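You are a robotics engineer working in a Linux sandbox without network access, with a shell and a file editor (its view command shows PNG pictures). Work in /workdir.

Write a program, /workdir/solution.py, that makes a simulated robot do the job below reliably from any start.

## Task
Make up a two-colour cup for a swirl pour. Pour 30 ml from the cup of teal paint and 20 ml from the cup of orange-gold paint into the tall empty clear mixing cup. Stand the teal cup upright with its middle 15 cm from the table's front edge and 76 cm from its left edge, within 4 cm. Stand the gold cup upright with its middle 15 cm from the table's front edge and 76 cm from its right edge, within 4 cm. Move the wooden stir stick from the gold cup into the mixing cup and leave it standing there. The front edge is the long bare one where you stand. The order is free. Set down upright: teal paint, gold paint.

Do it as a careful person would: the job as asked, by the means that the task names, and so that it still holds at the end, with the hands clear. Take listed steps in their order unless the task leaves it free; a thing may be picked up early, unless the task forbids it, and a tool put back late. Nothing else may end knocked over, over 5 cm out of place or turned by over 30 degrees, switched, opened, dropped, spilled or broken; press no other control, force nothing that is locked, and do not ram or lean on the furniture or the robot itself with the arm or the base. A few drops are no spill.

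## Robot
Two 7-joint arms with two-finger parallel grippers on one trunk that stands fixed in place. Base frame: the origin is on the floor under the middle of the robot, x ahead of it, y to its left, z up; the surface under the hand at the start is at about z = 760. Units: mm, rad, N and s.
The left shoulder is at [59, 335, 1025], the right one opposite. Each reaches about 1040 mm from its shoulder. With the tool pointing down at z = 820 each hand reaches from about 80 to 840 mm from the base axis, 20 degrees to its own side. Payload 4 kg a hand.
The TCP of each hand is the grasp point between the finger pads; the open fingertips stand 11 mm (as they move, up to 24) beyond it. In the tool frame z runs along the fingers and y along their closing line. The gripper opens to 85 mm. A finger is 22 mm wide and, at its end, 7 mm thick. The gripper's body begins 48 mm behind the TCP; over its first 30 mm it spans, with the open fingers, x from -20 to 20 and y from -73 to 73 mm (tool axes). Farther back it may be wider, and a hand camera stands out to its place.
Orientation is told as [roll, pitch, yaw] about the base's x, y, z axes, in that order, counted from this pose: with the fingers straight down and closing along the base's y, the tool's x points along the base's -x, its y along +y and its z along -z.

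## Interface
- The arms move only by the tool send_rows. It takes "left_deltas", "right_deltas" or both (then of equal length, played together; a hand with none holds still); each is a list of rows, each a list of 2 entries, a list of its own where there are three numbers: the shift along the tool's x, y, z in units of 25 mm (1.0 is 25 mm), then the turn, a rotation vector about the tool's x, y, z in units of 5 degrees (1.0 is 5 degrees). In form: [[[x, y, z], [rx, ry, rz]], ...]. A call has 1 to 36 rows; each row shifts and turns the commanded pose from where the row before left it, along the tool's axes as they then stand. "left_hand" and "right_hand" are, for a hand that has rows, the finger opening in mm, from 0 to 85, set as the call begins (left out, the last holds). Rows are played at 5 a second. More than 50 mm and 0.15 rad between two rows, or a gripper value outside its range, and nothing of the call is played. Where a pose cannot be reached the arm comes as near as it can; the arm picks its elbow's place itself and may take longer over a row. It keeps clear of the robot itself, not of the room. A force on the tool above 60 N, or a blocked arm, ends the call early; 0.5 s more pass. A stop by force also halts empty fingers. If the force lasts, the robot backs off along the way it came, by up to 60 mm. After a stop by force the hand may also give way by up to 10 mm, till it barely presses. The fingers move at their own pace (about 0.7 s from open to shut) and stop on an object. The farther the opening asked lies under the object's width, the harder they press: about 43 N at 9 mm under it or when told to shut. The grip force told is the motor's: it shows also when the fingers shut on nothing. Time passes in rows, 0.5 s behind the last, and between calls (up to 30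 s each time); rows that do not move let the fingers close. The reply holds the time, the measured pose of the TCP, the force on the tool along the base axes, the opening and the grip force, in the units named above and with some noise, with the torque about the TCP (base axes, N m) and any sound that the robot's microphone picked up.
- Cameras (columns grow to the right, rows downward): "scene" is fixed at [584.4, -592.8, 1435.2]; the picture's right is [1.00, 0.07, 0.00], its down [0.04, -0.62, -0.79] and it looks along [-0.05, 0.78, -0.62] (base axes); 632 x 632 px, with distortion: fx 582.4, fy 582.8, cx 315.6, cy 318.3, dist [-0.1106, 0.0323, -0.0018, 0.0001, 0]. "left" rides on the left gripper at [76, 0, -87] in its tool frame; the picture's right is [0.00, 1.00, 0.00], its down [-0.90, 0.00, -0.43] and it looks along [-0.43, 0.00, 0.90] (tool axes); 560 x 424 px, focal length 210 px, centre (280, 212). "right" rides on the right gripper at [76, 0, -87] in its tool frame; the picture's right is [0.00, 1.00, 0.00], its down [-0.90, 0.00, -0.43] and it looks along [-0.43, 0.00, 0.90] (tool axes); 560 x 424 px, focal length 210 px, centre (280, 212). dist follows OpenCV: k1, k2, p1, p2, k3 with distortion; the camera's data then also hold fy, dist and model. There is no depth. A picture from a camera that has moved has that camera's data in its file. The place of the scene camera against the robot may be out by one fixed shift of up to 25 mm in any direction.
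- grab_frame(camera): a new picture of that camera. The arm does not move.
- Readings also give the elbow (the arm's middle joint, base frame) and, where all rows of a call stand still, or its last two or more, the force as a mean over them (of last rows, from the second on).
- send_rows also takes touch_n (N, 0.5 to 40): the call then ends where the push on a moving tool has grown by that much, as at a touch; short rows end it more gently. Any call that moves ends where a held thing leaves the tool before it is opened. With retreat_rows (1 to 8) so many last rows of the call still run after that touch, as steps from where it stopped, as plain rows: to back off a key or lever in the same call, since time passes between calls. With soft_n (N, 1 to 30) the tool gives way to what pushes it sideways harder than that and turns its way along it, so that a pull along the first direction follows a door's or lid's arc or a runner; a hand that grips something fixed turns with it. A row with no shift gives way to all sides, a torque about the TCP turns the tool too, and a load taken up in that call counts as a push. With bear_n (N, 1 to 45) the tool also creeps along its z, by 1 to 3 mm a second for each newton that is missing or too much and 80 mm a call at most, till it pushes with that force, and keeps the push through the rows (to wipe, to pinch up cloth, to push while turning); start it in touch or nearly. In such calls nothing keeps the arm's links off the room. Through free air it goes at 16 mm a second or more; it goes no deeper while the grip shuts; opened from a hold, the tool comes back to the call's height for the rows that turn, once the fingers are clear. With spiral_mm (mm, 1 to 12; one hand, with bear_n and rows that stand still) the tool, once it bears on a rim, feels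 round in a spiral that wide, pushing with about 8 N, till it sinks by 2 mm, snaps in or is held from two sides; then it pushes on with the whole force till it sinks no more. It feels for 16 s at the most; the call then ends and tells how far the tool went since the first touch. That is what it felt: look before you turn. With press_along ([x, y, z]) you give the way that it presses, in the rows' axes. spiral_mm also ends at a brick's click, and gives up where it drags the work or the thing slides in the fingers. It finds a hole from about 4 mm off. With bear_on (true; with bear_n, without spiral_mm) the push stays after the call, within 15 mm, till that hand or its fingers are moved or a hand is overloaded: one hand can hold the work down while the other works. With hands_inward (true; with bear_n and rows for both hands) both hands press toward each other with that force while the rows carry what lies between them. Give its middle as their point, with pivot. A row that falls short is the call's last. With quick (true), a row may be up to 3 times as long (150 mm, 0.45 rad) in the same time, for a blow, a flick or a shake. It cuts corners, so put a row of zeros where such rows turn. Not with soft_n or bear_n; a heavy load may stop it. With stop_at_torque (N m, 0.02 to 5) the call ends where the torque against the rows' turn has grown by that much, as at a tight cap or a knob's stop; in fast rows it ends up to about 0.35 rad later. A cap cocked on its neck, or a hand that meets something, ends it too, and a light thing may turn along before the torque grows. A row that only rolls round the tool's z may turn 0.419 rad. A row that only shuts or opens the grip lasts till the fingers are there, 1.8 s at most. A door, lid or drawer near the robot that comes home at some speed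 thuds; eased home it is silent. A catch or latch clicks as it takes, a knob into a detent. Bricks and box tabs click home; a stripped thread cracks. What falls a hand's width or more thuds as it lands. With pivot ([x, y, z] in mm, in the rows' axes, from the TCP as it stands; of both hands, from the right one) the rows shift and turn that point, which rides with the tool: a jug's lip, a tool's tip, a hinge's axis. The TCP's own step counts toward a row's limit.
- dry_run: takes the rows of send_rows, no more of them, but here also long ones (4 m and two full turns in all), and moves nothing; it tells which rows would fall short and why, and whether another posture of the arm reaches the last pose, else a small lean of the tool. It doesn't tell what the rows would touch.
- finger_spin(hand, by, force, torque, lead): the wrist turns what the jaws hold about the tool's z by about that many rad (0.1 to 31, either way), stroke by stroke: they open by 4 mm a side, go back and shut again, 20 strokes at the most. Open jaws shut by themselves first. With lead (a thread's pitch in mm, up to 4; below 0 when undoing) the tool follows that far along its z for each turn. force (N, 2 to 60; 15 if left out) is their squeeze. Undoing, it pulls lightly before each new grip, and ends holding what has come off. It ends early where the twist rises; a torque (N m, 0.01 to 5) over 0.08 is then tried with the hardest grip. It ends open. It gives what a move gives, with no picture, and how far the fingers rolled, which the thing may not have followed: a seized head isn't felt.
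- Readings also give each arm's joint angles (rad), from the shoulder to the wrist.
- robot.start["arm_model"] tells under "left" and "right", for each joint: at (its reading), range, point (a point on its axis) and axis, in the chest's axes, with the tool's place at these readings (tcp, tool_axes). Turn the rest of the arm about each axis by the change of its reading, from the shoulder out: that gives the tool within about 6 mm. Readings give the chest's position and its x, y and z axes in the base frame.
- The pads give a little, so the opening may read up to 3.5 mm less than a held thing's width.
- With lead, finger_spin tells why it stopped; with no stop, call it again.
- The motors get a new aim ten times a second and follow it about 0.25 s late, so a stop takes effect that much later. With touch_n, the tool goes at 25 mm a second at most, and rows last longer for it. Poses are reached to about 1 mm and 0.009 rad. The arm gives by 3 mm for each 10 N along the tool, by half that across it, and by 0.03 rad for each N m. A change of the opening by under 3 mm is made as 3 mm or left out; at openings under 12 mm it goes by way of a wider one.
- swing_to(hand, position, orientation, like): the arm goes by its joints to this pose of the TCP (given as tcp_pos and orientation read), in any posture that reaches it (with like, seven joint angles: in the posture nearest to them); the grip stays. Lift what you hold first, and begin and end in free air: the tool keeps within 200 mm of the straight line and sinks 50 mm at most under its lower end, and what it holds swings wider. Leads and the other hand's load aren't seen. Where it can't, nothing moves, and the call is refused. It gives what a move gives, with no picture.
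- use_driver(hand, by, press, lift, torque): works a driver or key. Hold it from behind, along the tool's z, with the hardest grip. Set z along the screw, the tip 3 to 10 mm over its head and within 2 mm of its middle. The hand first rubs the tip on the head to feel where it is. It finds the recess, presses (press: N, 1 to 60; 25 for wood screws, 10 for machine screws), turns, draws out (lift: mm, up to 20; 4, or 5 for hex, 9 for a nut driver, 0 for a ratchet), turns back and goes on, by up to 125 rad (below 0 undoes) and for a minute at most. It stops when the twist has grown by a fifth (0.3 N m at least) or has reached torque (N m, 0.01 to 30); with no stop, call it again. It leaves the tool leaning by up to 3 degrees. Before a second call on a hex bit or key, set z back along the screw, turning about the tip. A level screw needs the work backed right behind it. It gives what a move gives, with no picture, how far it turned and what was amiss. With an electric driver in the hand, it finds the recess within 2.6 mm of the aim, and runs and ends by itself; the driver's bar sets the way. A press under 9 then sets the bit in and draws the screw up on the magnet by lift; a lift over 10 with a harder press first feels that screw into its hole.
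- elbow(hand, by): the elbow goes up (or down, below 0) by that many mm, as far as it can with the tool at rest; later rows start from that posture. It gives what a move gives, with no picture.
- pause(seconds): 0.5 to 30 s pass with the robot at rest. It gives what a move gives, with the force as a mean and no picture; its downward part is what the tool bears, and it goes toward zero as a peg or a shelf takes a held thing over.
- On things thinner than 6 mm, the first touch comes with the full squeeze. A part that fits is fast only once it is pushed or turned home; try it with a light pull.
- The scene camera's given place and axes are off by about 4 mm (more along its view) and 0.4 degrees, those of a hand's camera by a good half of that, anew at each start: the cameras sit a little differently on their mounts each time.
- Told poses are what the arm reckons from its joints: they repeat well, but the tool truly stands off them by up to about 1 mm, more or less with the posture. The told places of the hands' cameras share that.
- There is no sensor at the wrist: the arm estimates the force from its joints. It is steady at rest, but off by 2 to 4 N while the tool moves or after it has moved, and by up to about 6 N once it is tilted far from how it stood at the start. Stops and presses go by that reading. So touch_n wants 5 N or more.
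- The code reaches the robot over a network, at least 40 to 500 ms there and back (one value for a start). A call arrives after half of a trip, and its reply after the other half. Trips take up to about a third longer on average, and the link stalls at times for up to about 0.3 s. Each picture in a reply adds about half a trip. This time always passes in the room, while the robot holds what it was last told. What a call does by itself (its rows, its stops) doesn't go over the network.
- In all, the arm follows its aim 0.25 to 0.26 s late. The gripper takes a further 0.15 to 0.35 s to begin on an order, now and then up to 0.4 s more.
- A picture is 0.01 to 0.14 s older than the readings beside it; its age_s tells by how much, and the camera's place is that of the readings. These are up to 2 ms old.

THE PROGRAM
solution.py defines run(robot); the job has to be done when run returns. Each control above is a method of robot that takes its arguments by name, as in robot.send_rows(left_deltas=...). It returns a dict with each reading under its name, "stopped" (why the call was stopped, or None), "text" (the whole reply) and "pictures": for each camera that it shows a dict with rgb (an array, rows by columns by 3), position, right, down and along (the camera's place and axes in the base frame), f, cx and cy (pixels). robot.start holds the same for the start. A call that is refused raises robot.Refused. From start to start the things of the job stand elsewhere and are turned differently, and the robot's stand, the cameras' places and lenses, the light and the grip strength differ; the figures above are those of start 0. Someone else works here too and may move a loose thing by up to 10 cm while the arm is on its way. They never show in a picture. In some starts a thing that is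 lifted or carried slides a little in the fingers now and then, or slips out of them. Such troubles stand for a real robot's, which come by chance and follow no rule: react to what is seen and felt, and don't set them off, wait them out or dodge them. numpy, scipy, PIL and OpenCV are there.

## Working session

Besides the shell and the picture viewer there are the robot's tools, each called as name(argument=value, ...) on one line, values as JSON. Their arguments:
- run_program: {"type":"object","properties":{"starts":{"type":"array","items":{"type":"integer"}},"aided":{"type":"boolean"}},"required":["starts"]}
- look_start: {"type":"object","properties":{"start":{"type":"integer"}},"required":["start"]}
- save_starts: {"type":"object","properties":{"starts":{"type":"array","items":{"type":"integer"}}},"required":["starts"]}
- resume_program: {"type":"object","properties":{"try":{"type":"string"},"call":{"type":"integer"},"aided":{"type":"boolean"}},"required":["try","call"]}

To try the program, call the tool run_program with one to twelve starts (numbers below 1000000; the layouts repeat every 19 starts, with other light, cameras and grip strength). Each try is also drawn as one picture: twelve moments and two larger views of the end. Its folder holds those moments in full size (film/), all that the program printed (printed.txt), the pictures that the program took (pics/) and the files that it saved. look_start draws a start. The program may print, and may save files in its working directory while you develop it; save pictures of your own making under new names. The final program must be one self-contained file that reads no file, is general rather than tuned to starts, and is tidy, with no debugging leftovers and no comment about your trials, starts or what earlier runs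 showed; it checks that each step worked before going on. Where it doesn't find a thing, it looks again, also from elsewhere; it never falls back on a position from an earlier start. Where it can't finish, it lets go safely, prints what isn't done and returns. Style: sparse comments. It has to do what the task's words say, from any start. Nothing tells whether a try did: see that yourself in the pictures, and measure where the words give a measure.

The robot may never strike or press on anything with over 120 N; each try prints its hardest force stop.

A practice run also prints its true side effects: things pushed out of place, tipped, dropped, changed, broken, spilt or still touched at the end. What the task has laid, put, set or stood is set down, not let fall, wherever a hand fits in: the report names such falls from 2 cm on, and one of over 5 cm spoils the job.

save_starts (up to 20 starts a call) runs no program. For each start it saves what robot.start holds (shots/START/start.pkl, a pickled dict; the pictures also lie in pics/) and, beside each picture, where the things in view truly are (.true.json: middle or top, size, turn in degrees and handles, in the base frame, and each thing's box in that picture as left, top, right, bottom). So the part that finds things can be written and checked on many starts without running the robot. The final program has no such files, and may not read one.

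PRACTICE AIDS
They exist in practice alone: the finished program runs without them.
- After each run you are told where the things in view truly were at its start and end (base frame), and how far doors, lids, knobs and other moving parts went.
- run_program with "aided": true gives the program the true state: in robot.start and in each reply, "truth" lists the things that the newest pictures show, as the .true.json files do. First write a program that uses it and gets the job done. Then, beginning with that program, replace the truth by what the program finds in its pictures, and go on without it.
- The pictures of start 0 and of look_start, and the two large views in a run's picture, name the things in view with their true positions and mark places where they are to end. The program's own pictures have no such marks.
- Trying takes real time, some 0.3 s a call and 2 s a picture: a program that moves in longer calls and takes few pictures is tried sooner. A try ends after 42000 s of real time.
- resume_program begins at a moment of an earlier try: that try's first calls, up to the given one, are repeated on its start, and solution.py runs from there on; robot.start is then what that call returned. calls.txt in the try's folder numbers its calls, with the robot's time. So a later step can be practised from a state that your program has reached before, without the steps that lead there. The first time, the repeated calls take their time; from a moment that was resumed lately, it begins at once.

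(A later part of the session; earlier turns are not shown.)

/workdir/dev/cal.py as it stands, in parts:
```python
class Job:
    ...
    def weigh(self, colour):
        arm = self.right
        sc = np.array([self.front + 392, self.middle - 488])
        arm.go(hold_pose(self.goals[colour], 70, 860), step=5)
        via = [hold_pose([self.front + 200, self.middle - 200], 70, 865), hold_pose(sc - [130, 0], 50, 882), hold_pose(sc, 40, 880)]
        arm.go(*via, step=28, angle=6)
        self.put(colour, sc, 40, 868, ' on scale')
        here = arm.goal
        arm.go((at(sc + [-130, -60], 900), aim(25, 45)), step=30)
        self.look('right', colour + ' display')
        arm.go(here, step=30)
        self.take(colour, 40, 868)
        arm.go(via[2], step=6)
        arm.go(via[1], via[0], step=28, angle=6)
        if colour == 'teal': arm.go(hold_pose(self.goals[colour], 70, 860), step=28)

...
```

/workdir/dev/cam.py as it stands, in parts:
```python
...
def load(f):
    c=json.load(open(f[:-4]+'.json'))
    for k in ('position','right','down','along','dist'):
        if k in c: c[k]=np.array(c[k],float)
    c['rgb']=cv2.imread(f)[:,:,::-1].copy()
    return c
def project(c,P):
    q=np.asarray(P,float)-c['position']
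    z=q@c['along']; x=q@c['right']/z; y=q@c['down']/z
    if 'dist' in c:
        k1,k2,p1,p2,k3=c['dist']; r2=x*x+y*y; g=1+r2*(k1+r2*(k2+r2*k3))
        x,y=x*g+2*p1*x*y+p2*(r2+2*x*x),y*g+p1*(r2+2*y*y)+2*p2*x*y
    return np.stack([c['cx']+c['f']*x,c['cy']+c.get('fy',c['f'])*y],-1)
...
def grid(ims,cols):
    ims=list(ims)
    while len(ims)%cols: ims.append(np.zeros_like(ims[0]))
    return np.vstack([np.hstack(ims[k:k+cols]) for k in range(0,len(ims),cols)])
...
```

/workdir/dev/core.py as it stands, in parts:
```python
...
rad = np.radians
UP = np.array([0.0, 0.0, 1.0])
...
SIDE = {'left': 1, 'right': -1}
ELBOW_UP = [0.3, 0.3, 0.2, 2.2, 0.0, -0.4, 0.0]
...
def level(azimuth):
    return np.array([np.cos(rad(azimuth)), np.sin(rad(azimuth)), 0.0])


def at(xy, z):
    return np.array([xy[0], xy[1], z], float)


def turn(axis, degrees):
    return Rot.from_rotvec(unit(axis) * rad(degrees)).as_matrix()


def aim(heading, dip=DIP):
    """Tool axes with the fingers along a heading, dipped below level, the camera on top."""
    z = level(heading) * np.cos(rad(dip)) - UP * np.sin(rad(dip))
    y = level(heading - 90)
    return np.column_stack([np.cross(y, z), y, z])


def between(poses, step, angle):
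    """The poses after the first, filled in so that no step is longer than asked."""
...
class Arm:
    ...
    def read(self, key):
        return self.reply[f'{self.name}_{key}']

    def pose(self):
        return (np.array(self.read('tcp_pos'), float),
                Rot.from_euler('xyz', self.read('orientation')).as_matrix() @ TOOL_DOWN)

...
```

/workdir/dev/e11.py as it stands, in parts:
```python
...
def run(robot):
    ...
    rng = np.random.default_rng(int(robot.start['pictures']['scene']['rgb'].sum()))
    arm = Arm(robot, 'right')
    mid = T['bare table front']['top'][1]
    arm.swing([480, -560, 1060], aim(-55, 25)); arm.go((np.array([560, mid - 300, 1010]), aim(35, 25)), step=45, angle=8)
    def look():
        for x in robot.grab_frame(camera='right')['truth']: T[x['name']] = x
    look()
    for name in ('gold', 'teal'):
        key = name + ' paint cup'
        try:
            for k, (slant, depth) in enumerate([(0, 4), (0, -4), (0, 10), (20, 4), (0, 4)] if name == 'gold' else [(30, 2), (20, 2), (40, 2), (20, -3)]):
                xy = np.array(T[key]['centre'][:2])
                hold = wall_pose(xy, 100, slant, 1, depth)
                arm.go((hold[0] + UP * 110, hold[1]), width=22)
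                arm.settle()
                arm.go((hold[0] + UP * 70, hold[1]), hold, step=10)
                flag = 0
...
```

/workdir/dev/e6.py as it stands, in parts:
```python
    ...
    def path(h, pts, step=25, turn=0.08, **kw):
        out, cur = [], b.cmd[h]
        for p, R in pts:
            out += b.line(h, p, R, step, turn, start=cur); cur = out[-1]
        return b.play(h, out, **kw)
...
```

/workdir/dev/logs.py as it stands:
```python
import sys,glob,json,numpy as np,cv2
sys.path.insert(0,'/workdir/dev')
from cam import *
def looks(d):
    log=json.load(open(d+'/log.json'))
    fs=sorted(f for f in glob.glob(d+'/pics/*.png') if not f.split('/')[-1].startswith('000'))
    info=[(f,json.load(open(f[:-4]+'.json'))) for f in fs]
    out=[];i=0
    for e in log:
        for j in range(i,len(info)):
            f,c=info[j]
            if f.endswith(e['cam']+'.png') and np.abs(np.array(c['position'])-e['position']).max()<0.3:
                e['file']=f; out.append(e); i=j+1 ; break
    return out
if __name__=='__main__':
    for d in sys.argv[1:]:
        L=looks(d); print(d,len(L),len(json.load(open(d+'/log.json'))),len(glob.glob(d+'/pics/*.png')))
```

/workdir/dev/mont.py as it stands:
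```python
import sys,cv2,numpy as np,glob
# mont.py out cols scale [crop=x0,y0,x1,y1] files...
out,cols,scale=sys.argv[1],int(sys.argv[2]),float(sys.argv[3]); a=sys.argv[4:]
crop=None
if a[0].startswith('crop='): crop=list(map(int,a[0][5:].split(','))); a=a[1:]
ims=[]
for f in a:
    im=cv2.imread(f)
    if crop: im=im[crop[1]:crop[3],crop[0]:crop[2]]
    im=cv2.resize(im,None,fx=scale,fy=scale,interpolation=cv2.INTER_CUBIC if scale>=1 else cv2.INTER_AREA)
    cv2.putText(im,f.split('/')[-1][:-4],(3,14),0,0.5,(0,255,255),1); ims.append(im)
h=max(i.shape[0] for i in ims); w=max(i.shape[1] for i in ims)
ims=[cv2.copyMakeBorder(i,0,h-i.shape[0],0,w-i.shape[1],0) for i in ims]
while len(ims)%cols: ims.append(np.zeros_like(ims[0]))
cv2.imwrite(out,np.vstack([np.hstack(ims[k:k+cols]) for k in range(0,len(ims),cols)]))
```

View /workdir/dev/a.png

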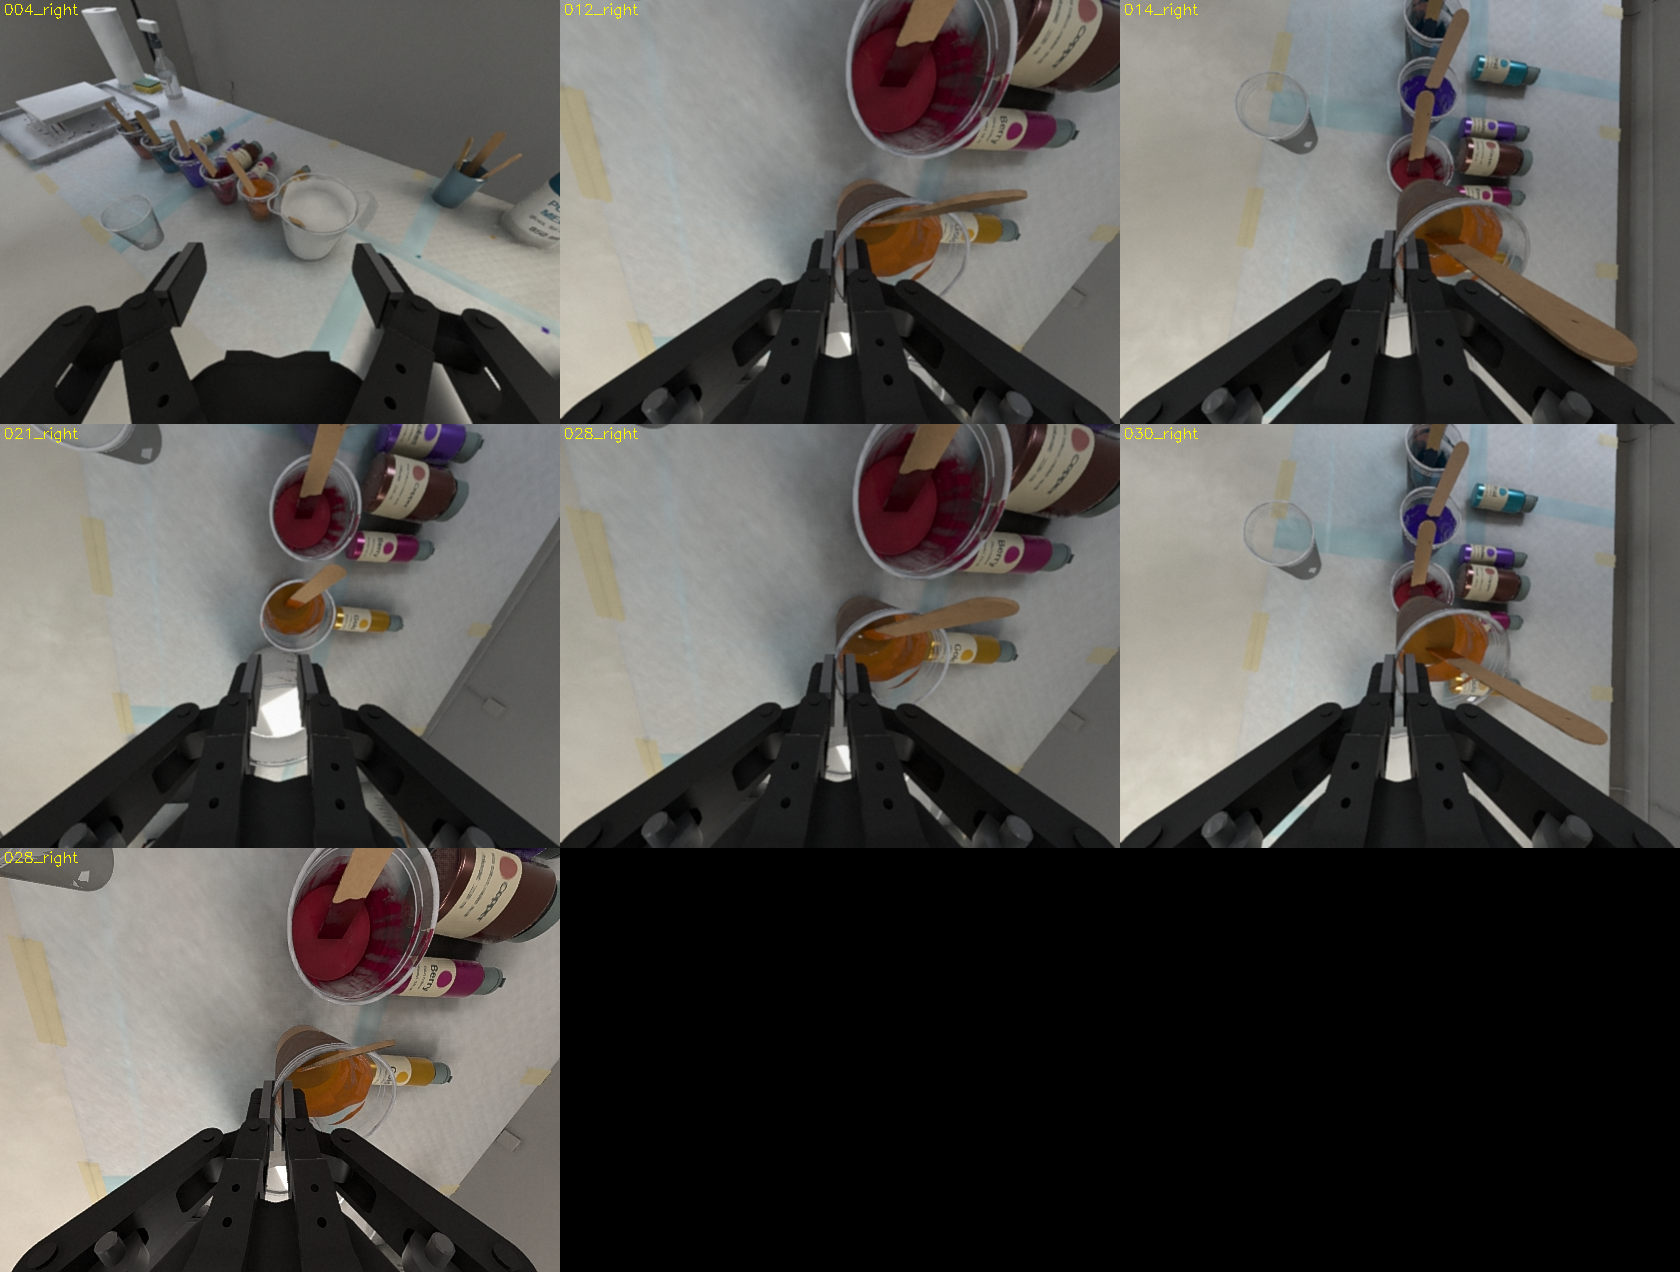

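View /workdir/runs/017_start116/film.png

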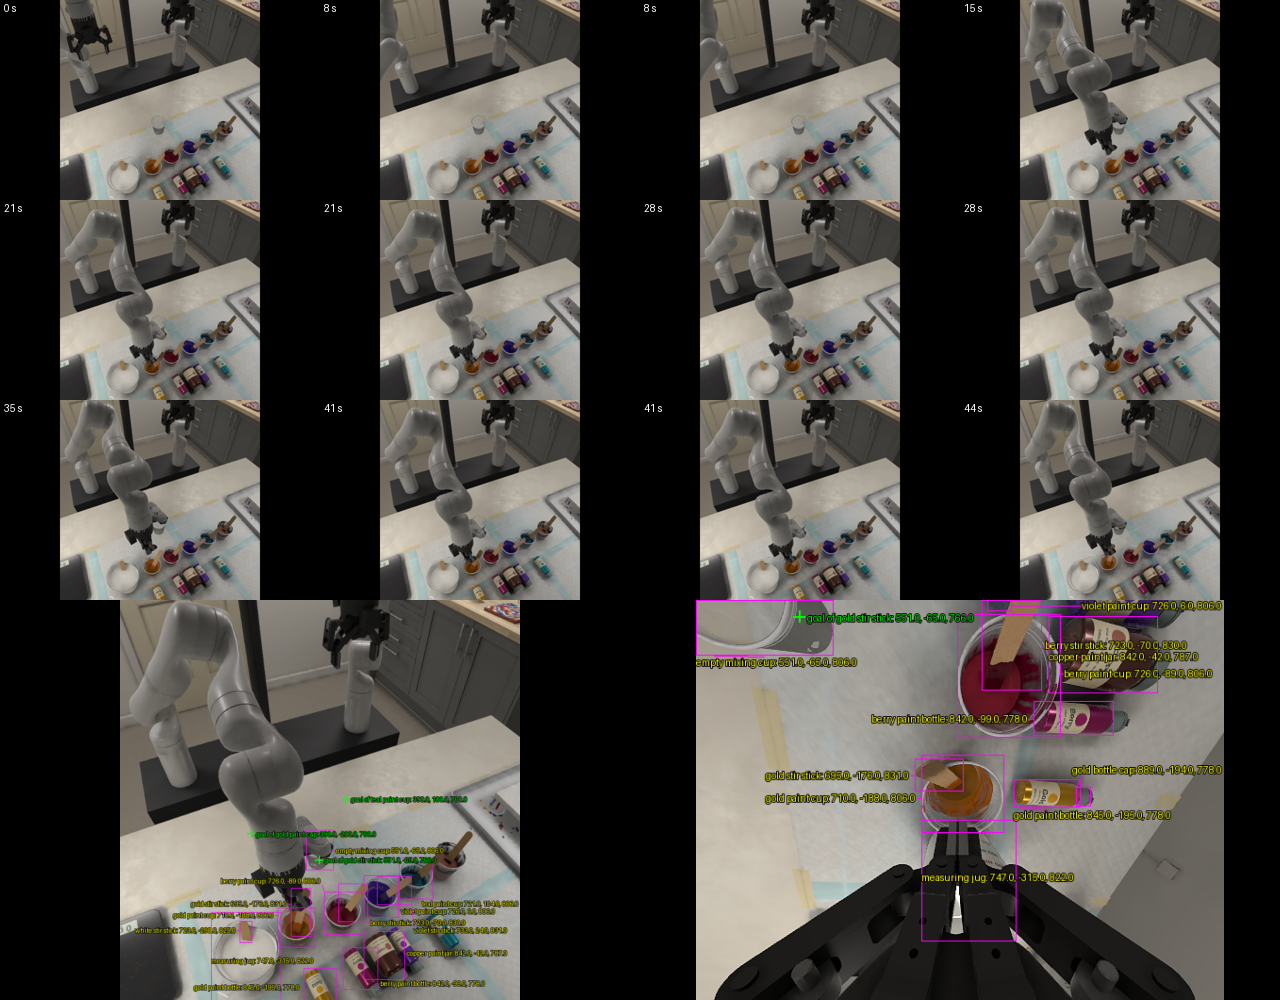

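```bash
cd /workdir; cat > dev/ik.py <<'E'
import pickle,sys,numpy as np
sys.path.insert(0,'/workdir/dev')
exec(open('/workdir/dev/core.py').read())
S=pickle.load(open('/workdir/shots/0/start.pkl','rb'))
M=S['arm_model']
def model(name):
    m=M[name]; J=m['joints'] if 'joints' in m else m
    return m
if __name__=='__main__':
    import json; print(json.dumps(M['right'],default=lambda x:np.round(x,3).tolist())[:1500])
E
python3 dev/ik.py; python3 - <<'E'
import json
t=json.load(open('/workdir/shots/0/pics/000_scene.true.json')) if __import__('os').path.exists('/workdir/shots/0/pics/000_scene.true.json') else None
print(type(t))
E
ls shots/0 shots/0/* | head -20
```

```text
{"at": [0.55693, 0.07697, -0.01309, 1.31947, 0.00105, 1.74533, 2.57122], "range": [[-3.05433, 3.05433], [-2.19911, 2.19911], [-3.05433, 3.05433], [0.03491, 2.53073], [-3.05433, 3.05433], [-2.04204, 2.04204], [-3.05433, 3.05433]], "point": [[60.0, -330.0, -128.4], [62.8, -334.6, 0.0], [79.9, -331.4, 209.8], [90.2, -317.5, 419.5], [259.6, -201.4, 455.7], [347.4, -145.0, 474.1], [347.3, -144.8, 306.6]], "axis": [[0.0, 0.0, 1.0], [-0.5286, 0.8489, 0.0], [-0.0653, -0.0406, -0.997], [-0.5396, 0.8419, 0.001], [-0.8292, -0.5313, -0.1735], [-0.5395, 0.842, -0.0001], [0.0, 0.0001, 1.0]], "slides": [false, false, false, false, false, false, false], "tcp": [347.3, -144.9, 164.6], "tool_axes": [[-1.0, 0.0005, 0.0], [0.0005, 1.0, -0.0001], [0.0, -0.0001, -1.0]]}
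<class 'dict'>
shots/0/start.pkl

shots/0:
pics
start.pkl

shots/0/pics:
000_left.json
000_left.png
000_left.true.json
000_right.json
000_right.png
000_right.true.json
000_scene.json
000_scene.png
000_scene.true.json
```

```bash
cd /workdir; cat > dev/ik.py <<'E'
import pickle,sys,numpy as np
exec(open('/workdir/dev/core.py').read())
S=pickle.load(open('/workdir/shots/0/start.pkl','rb'))
M=S['arm_model']
def fk(name,q):
    m=M[name]; R=np.eye(3); t=np.zeros(3); P=[];A=[]
    for p,a,q0,qi in zip(np.array(m['point']),np.array(m['axis']),m['at'],q):
        p=R@p+t; a=R@a; P.append(p);A.append(a)
        Q=Rot.from_rotvec(a*(qi-q0)).as_matrix(); R=Q@R; t=Q@(t-p)+p
    tcp=R@np.array(m['tcp'])+t
    J=np.vstack([np.cross(A,tcp-np.array(P)).T/300,np.array(A).T])
    return tcp+[0,0,1025],R@np.array(m['tool_axes']).T,J,np.array(P)+[0,0,1025]
def ik(name,pose,q,n=60):
    q=np.array(q,float); lim=np.array(M[name]['range']); mid=lim.mean(1); half=(lim[:,1]-lim[:,0])/2
    for i in range(n):
        p,R,J,_=fk(name,q)
        e=np.r_[(pose[0]-p)/300,Rot.from_matrix(pose[1]@R.T).as_rotvec()]
        if np.linalg.norm(e)<2e-4 and i>3: break
        Ji=J.T@np.linalg.inv(J@J.T+1e-3*np.eye(6))
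        g=-((q-mid)/half)**7*0.05
        q=np.clip(q+np.clip(Ji@e+(np.eye(7)-Ji@J)@g,-.2,.2),lim[:,0],lim[:,1])
    return q,np.linalg.norm(e)*300
TAPER=7.5
def cup_axes(way,tilt):
    w=level(way); n=np.cross(UP,w)
    return turn(n,tilt)@np.column_stack([w,n,UP])
def wall_grip(slant,depth=4):
    down=np.array([np.sin(rad(TAPER)),0,-np.cos(rad(TAPER))]); n=np.array([0,1.,0])
    z=down*np.cos(rad(slant))+n*np.sin(rad(slant)); x=n*np.cos(rad(slant))-down*np.sin(rad(slant))
    return np.array([-35,0,0])+down*depth-n*(2+depth)*np.tan(rad(slant))*0.8,np.column_stack([x,np.cross(z,x),z])
def hand_at(lip,way,tilt,slant=30):
    C=cup_axes(way,tilt); g,G=wall_grip(slant)
    return lip+C@(g-[36.5,0,0]),C@G
def stand(xy,way,z=850,slant=30): return hand_at(at(xy,z)+level(way)*36.5,way,0,slant)
def trace(name,poses,q):
    out=[]
    for a,b in zip(poses,poses[1:]):
        worst=0
        for p in between([a,b],30,8):
            q,e=ik(name,p,q); worst=max(worst,e)
        w=b[0]-b[1][:,2]*310
        print(np.round(q,2),'err',round(worst,1),'stretch',int(np.linalg.norm(w-[59,335*SIDE[name],1025])))
    return q
if __name__=='__main__':
    for front,mid,mix in ((340,0,(702,19)),(240,-50,(551,-65)),(340,50,(700,69))):
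        rest=(np.array([560,mid-300,1010.]),aim(35,25)); q,e=ik('right',rest,ELBOW_UP,300)
        for col,xy,w0 in (('teal',(front+481,mid+154),-35),('gold',(front+494,mid-130),-20)):
            print(front,mid,col)
            g=(front+150,mid+(150 if col=='teal' else -150)); st=(mix[0]-40,mix[1]+(120 if col=='teal' else -120))
            P=[rest,stand(xy,w0,960),stand(xy,w0),stand(st,w0),stand(st,-80),hand_at(at(st,915),-120,30),hand_at(at(mix,915),-150,45),hand_at(at(mix,880),-150,78),hand_at(at(mix,915),-150,45),stand(st,-80),stand(g,-90)]
            trace('right',P,q)
E
python3 dev/ik.py
```

```text
340 0 teal
[ 0.56  1.3   1.49  0.03  1.57 -1.28 -2.77] err 51.0 stretch 759
[ 0.64  1.45  1.86  0.12  1.18 -1.2  -2.66] err 34.1 stretch 738
[ 1.24  1.51  1.8   1.28  1.19 -1.42 -2.12] err 0.0 stretch 602
[ 1.23  1.52  1.86  0.85  1.64 -1.33 -3.05] err 82.2 stretch 680
[ 1.15  1.4   1.94  0.66  1.64 -1.34 -3.05] err 358.5 stretch 705
[ 1.14  1.52  2.1   1.    1.63 -1.28 -3.05] err 444.0 stretch 657
[ 1.44  1.3   1.29  1.64  0.34 -0.09 -3.01] err 430.1 stretch 519
[ 0.93  0.96  0.48  0.98  0.37  0.8  -2.17] err 0.0 stretch 657
[ 0.86  1.1   0.    0.82  0.52  0.95 -0.9 ] err 0.0 stretch 680
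[ 1.16  0.95  0.11  1.15  0.53  0.97 -1.35] err 0.0 stretch 624
340 0 gold
[ 0.19  0.97  0.25  0.73  2.46 -1.17 -1.79] err 0.0 stretch 689
[ 0.21  1.07  0.26  0.9   2.35 -0.97 -1.61] err 0.0 stretch 666
[ 0.32  0.72  0.17  1.67  2.15 -0.58 -1.29] err 0.0 stretch 503
[ 1.12  0.97  1.02  1.62  2.13 -0.56 -2.7 ] err 0.0 stretch 522
[ 1.22  1.27  1.74  1.5   1.61 -1.16 -3.05] err 105.5 stretch 553
[ 1.14  1.52  2.1   1.    1.63 -1.28 -3.05] err 444.0 stretch 657
[ 1.44  1.3   1.29  1.64  0.34 -0.09 -3.01] err 430.1 stretch 519
[ 0.93  0.96  0.48  0.98  0.37  0.8  -2.17] err 0.0 stretch 657
[ 0.56  0.75  0.01  1.59  0.73  0.44 -0.95] err 0.0 stretch 522
[ 1.04  0.56  0.41  2.1   0.86  0.29 -1.49] err 0.0 stretch 383
240 -50 teal
[ 0.83  0.88  0.58  1.    2.44 -0.88 -2.37] err 0.0 stretch 652
[ 0.83  1.    0.55  1.14  2.27 -0.67 -2.2 ] err 0.0 stretch 628
[ 1.    0.63  0.33  1.92  1.98 -0.18 -1.82] err 0.0 stretch 436
[ 1.66  1.23  1.45  1.62  2.   -0.9  -3.05] err 0.0 stretch 523
[ 1.58  1.48  2.04  1.5   1.62 -1.4  -3.05] err 226.2 stretch 552
[ 1.47  1.59  2.13  1.72  1.62 -1.32 -3.05] err 315.3 stretch 496
[ 1.76  1.31  1.42  2.21  0.24 -0.36 -2.97] err 307.8 stretch 357
[ 1.33  0.68  0.8   1.72  0.45  0.47 -2.36] err 0.0 stretch 496
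[ 1.08  0.75  0.17  1.6   0.63  0.6  -1.26] err 0.0 stretch 523
[ 1.36  0.78  0.2   1.54  0.54  0.83 -1.55] err 0.0 stretch 540
240 -50 gold
[ 0.15  0.69  0.2   1.3   2.43 -0.96 -1.54] err 0.0 stretch 590
[ 0.13  0.83  0.16  1.42  2.28 -0.76 -1.32] err 0.0 stretch 563
[-0.02  0.5  -0.1   2.21  1.83 -0.39 -0.72] err 0.0 stretch 344
[ 1.01  0.55  0.59  2.2   0.23  0.01 -0.58] err 0.0 stretch 353
[ 1.18  0.4   0.8   2.08 -0.12  0.18 -1.02] err 0.0 stretch 392
[ 1.52  0.87  1.23  1.72 -0.39  0.46 -1.64] err 0.0 stretch 496
[ 1.64  1.01  1.07  2.2  -0.66 -0.48 -1.91] err 0.0 stretch 357
[ 1.53  0.89  1.25  1.72 -0.45  0.48 -1.59] err 0.0 stretch 496
[ 1.01  0.55  0.59  2.2   0.21  0.01 -0.56] err 0.0 stretch 353
[ 1.55  0.55  0.95  2.44  0.03  0.03 -0.74] err 0.0 stretch 281
340 50 teal
[ 0.69  1.29 -1.07  0.07  0.97  1.32  0.57] err 409.4 stretch 786
[ 0.63  1.45  0.03  0.03 -0.09  1.26  0.37] err 391.3 stretch 766
[ 0.83  0.97  0.15  1.1  -0.21  0.54  0.37] err 43.4 stretch 634
[ 1.05  1.26  0.69  0.52 -0.24  1.11 -0.65] err 0.0 stretch 717
[ 0.92  1.31  0.92  0.05 -0.44  1.35 -1.51] err 1.6 stretch 741
[ 1.11  1.17  1.1   0.77 -0.38  0.96 -1.86] err 0.0 stretch 689
[ 1.46  1.33  1.31  1.49 -0.56  0.08 -2.16] err 0.0 stretch 555
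[ 1.11  1.17  1.1   0.77 -0.38  0.96 -1.86] err 0.0 stretch 689
[ 1.05  1.26  0.68  0.52 -0.23  1.1  -0.65] err 0.0 stretch 717
[ 1.42  1.14  0.77  0.92 -0.19  1.07 -0.97] err 0.0 stretch 669
340 50 gold
[ 0.26  1.    0.23  0.67  2.5  -1.16 -1.88] err 0.0 stretch 697
[ 0.28  1.09  0.26  0.85  2.37 -0.95 -1.71] err 0.0 stretch 674
[ 0.41  0.74  0.17  1.62  2.18 -0.55 -1.41] err 0.0 stretch 514
[ 1.19  1.04  1.09  1.51  2.15 -0.65 -2.85] err 0.0 stretch 548
[ 1.24  1.32  1.79  1.39  1.61 -1.2  -3.05] err 151.7 stretch 578
[ 1.11  1.51  2.15  0.78  1.64 -1.33 -3.05] err 499.7 stretch 689
[ 1.5   1.56  1.64  1.5   1.6  -0.35 -3.05] err 483.8 stretch 555
[ 1.11  1.51  2.15  0.78  1.64 -1.33 -3.05] err 499.7 stretch 689
[ 1.29  1.41  1.67  1.52  1.61 -1.15 -2.67] err 433.3 stretch 548
[ 1.65  1.4   1.75  2.    1.71 -1.13 -2.71] err 0.0 stretch 418
```

```bash
cd /workdir; cat > dev/lv.py <<'E'
import sys; sys.path.insert(0,'dev')
from logs import *
W={'116':{'teal':[76,66,60]},'14':{'teal':[87,54,52],'gold':[54,49,39]},'217':{'teal':[79,74,65],'gold':[72]},'5':{'teal':[68,57,47]},'9':{'teal':[69,64,56],'gold':[69]}}
def samples():
    out=[]
    for s,w in W.items():
        n={'teal':0,'gold':0}
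        for e in looks('runs/013_start'+s):
            col=e['tag'][:4]
            if e['tag'].endswith('on scale') and col in w and n[col]<len(w[col]):
                out.append((s,col,w[col][n[col]],e)); n[col]+=1
    return out
def unwrap(c,centre,span=80,h0=5,h1=60,s=5,rin=(22.7,0.133)):
    d=np.array(centre[:2])-c['position'][:2]; a0=np.arctan2(d[1],d[0])
    a,h=np.meshgrid(a0+np.radians(np.arange(span,-span,-0.8)),np.arange(h1,h0,-1/s))
    r=rin[0]+rin[1]*h
    P=np.stack([centre[0]+r*np.cos(a),centre[1]+r*np.sin(a),centre[2]-44+h],-1)
    uv=project(c,P).astype(np.float32)
    return cv2.remap(c['rgb'],uv[...,0],uv[...,1],cv2.INTER_CUBIC)
if __name__=='__main__':
    ims=[];raw=[]
    for s,col,g,e in sorted(samples(),key=lambda x:(x[1],x[2])):
        c=load(e['file']); cen=e['truth'][col+' paint cup']['centre']
        im=unwrap(c,cen)[:,:,::-1].copy()
        for h in range(10,60,10): cv2.putText(im,str(h),(0,int((60-h)*5)+4),0,.35,(255,255,255))
        cv2.putText(im,f'{s} {g}g',(60,16),0,.55,(0,255,255),2); ims.append(im)
        u,v=project(c,np.array(cen)+[0,0,30]).astype(int)
        r=cv2.resize(c['rgb'][max(v-70,0):v+80,u-80:u+80,::-1],(240,225),interpolation=cv2.INTER_CUBIC); cv2.putText(r,f'{s} {g}g',(60,16),0,.55,(0,255,255),2); raw.append(r)
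    cv2.imwrite('dev/a.png',grid(ims,6)); cv2.imwrite('dev/b.png',grid(raw,6))
E
python3 dev/lv.py
```

```text
(no output)
```

View /workdir/dev/a.png

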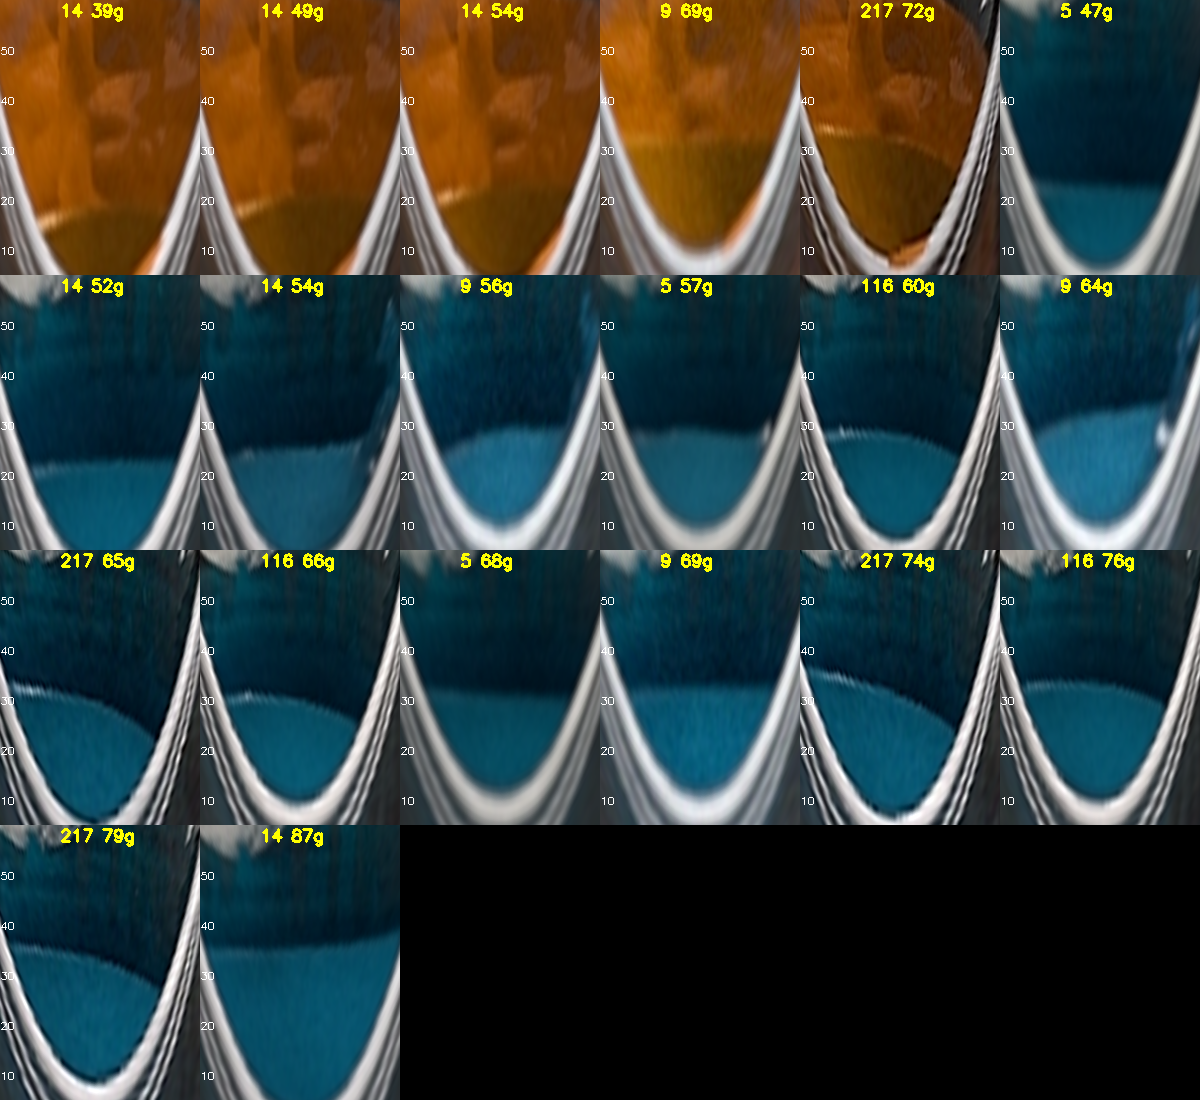

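View /workdir/dev/b.png

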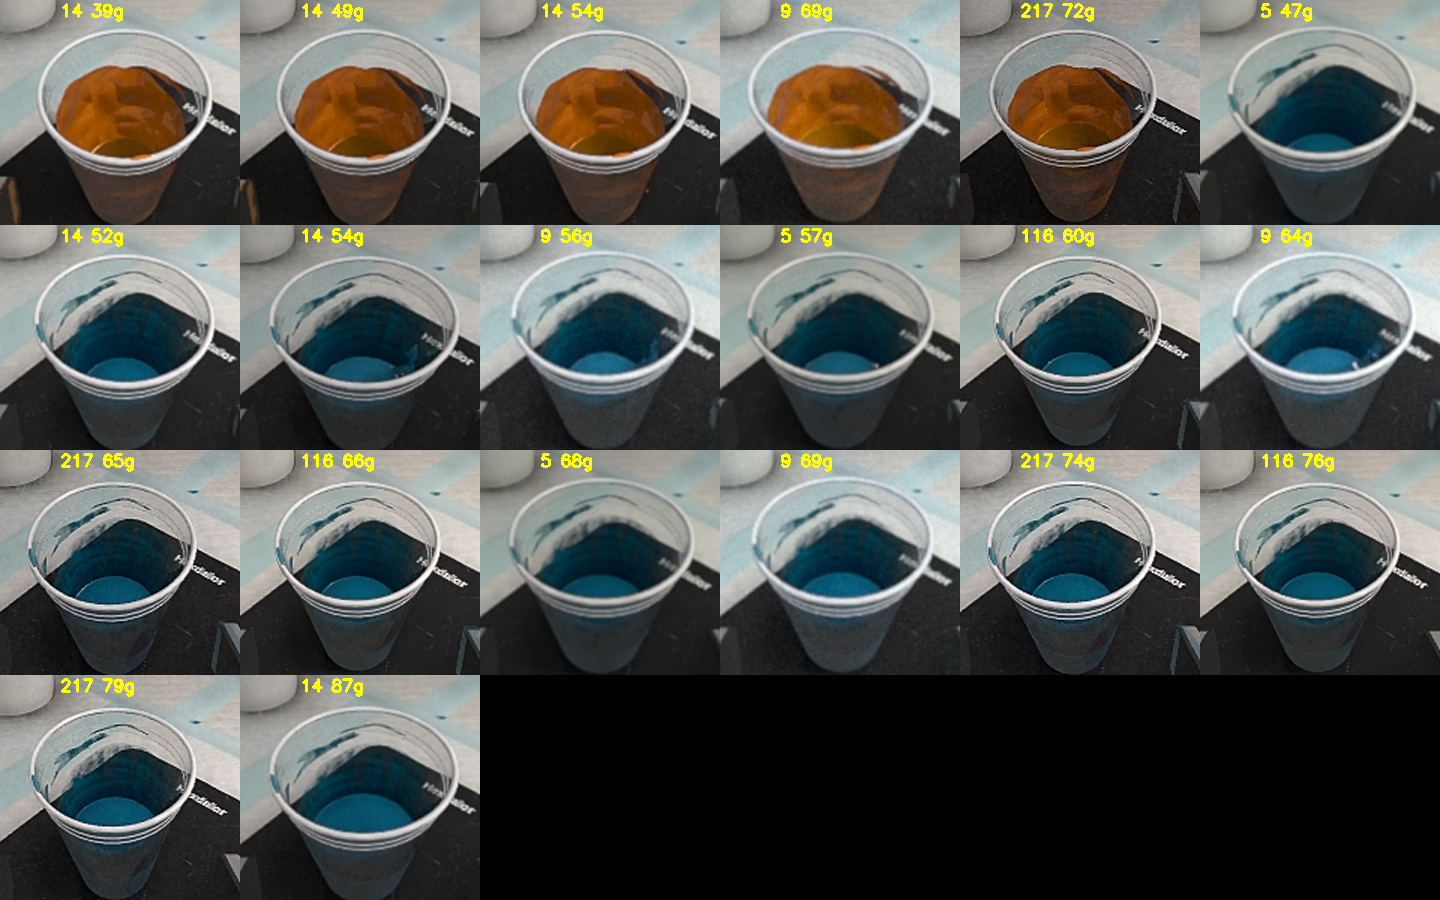

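```bash
cd /workdir; python3 - <<'E'
import json,glob
seen={}
for f in sorted(glob.glob('shots/0/pics/*.true.json'))+sorted(glob.glob('shots/*/pics/*.true.json')):
    d=json.load(open(f)); L=d['things'] if 'things' in d else list(d.values())[0]
    for t in L:
        if t['name'] not in seen: seen[t['name']]=(f.split('/')[1],{k:v for k,v in t.items() if k not in('box','name')})
for k,v in seen.items():
    if not any(s in k for s in('bottle cap','lid','stir stick','paint cup','riser','paint bottle')): print(k,str(v)[:170])
E
python3 dev/mont.py dev/a.png 3 1 $(python3 - <<'E'
import sys; sys.path.insert(0,'dev')
from logs import *
print(*[e['file'] for d in ('9','5','116') for e in [x for x in looks('runs/013_start'+d) if x['tag']=='teal display'][:1]+[x for x in looks('runs/013_start'+d) if x['tag']=='corner' and x['cam']=='right']])
E
)
```

```text
empty mixing cup ('0', {'centre': [651.0, 10.0, 806.0], 'size': [73.0, 71.0, 88.0], 'yaw': -134.0, 'tilt': 0, 'foot_top_z': [762.0, 850.0]})
bare table front ('0', {'top': [417.0, 0.0, 760.0], 'size': [1700.0, 220.0], 'yaw': -90.0})
cup pour ('0', {'top': [651.0, 10.0, 766.0], 'size': [33.0, 33.0], 'yaw': -134.0})
blank canvas ('10', {'centre': [705.0, 585.0, 819.0], 'size': [203.0, 203.0, 17.0], 'yaw': -90.0, 'tilt': 0, 'foot_top_z': [810.0, 827.0]})
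drip tray ('10', {'centre': [705.0, 585.0, 773.0], 'size': [380.0, 380.0, 22.0], 'yaw': -90.0, 'tilt': 0, 'foot_top_z': [762.0, 784.0]})
measuring jug ('10', {'centre': [747.0, -315.0, 822.0], 'size': [163.0, 122.0, 120.0], 'yaw': 133.0, 'tilt': 0, 'foot_top_z': [762.0, 882.0], 'handles': [[800.0, -372.0, 837.0]]})
```

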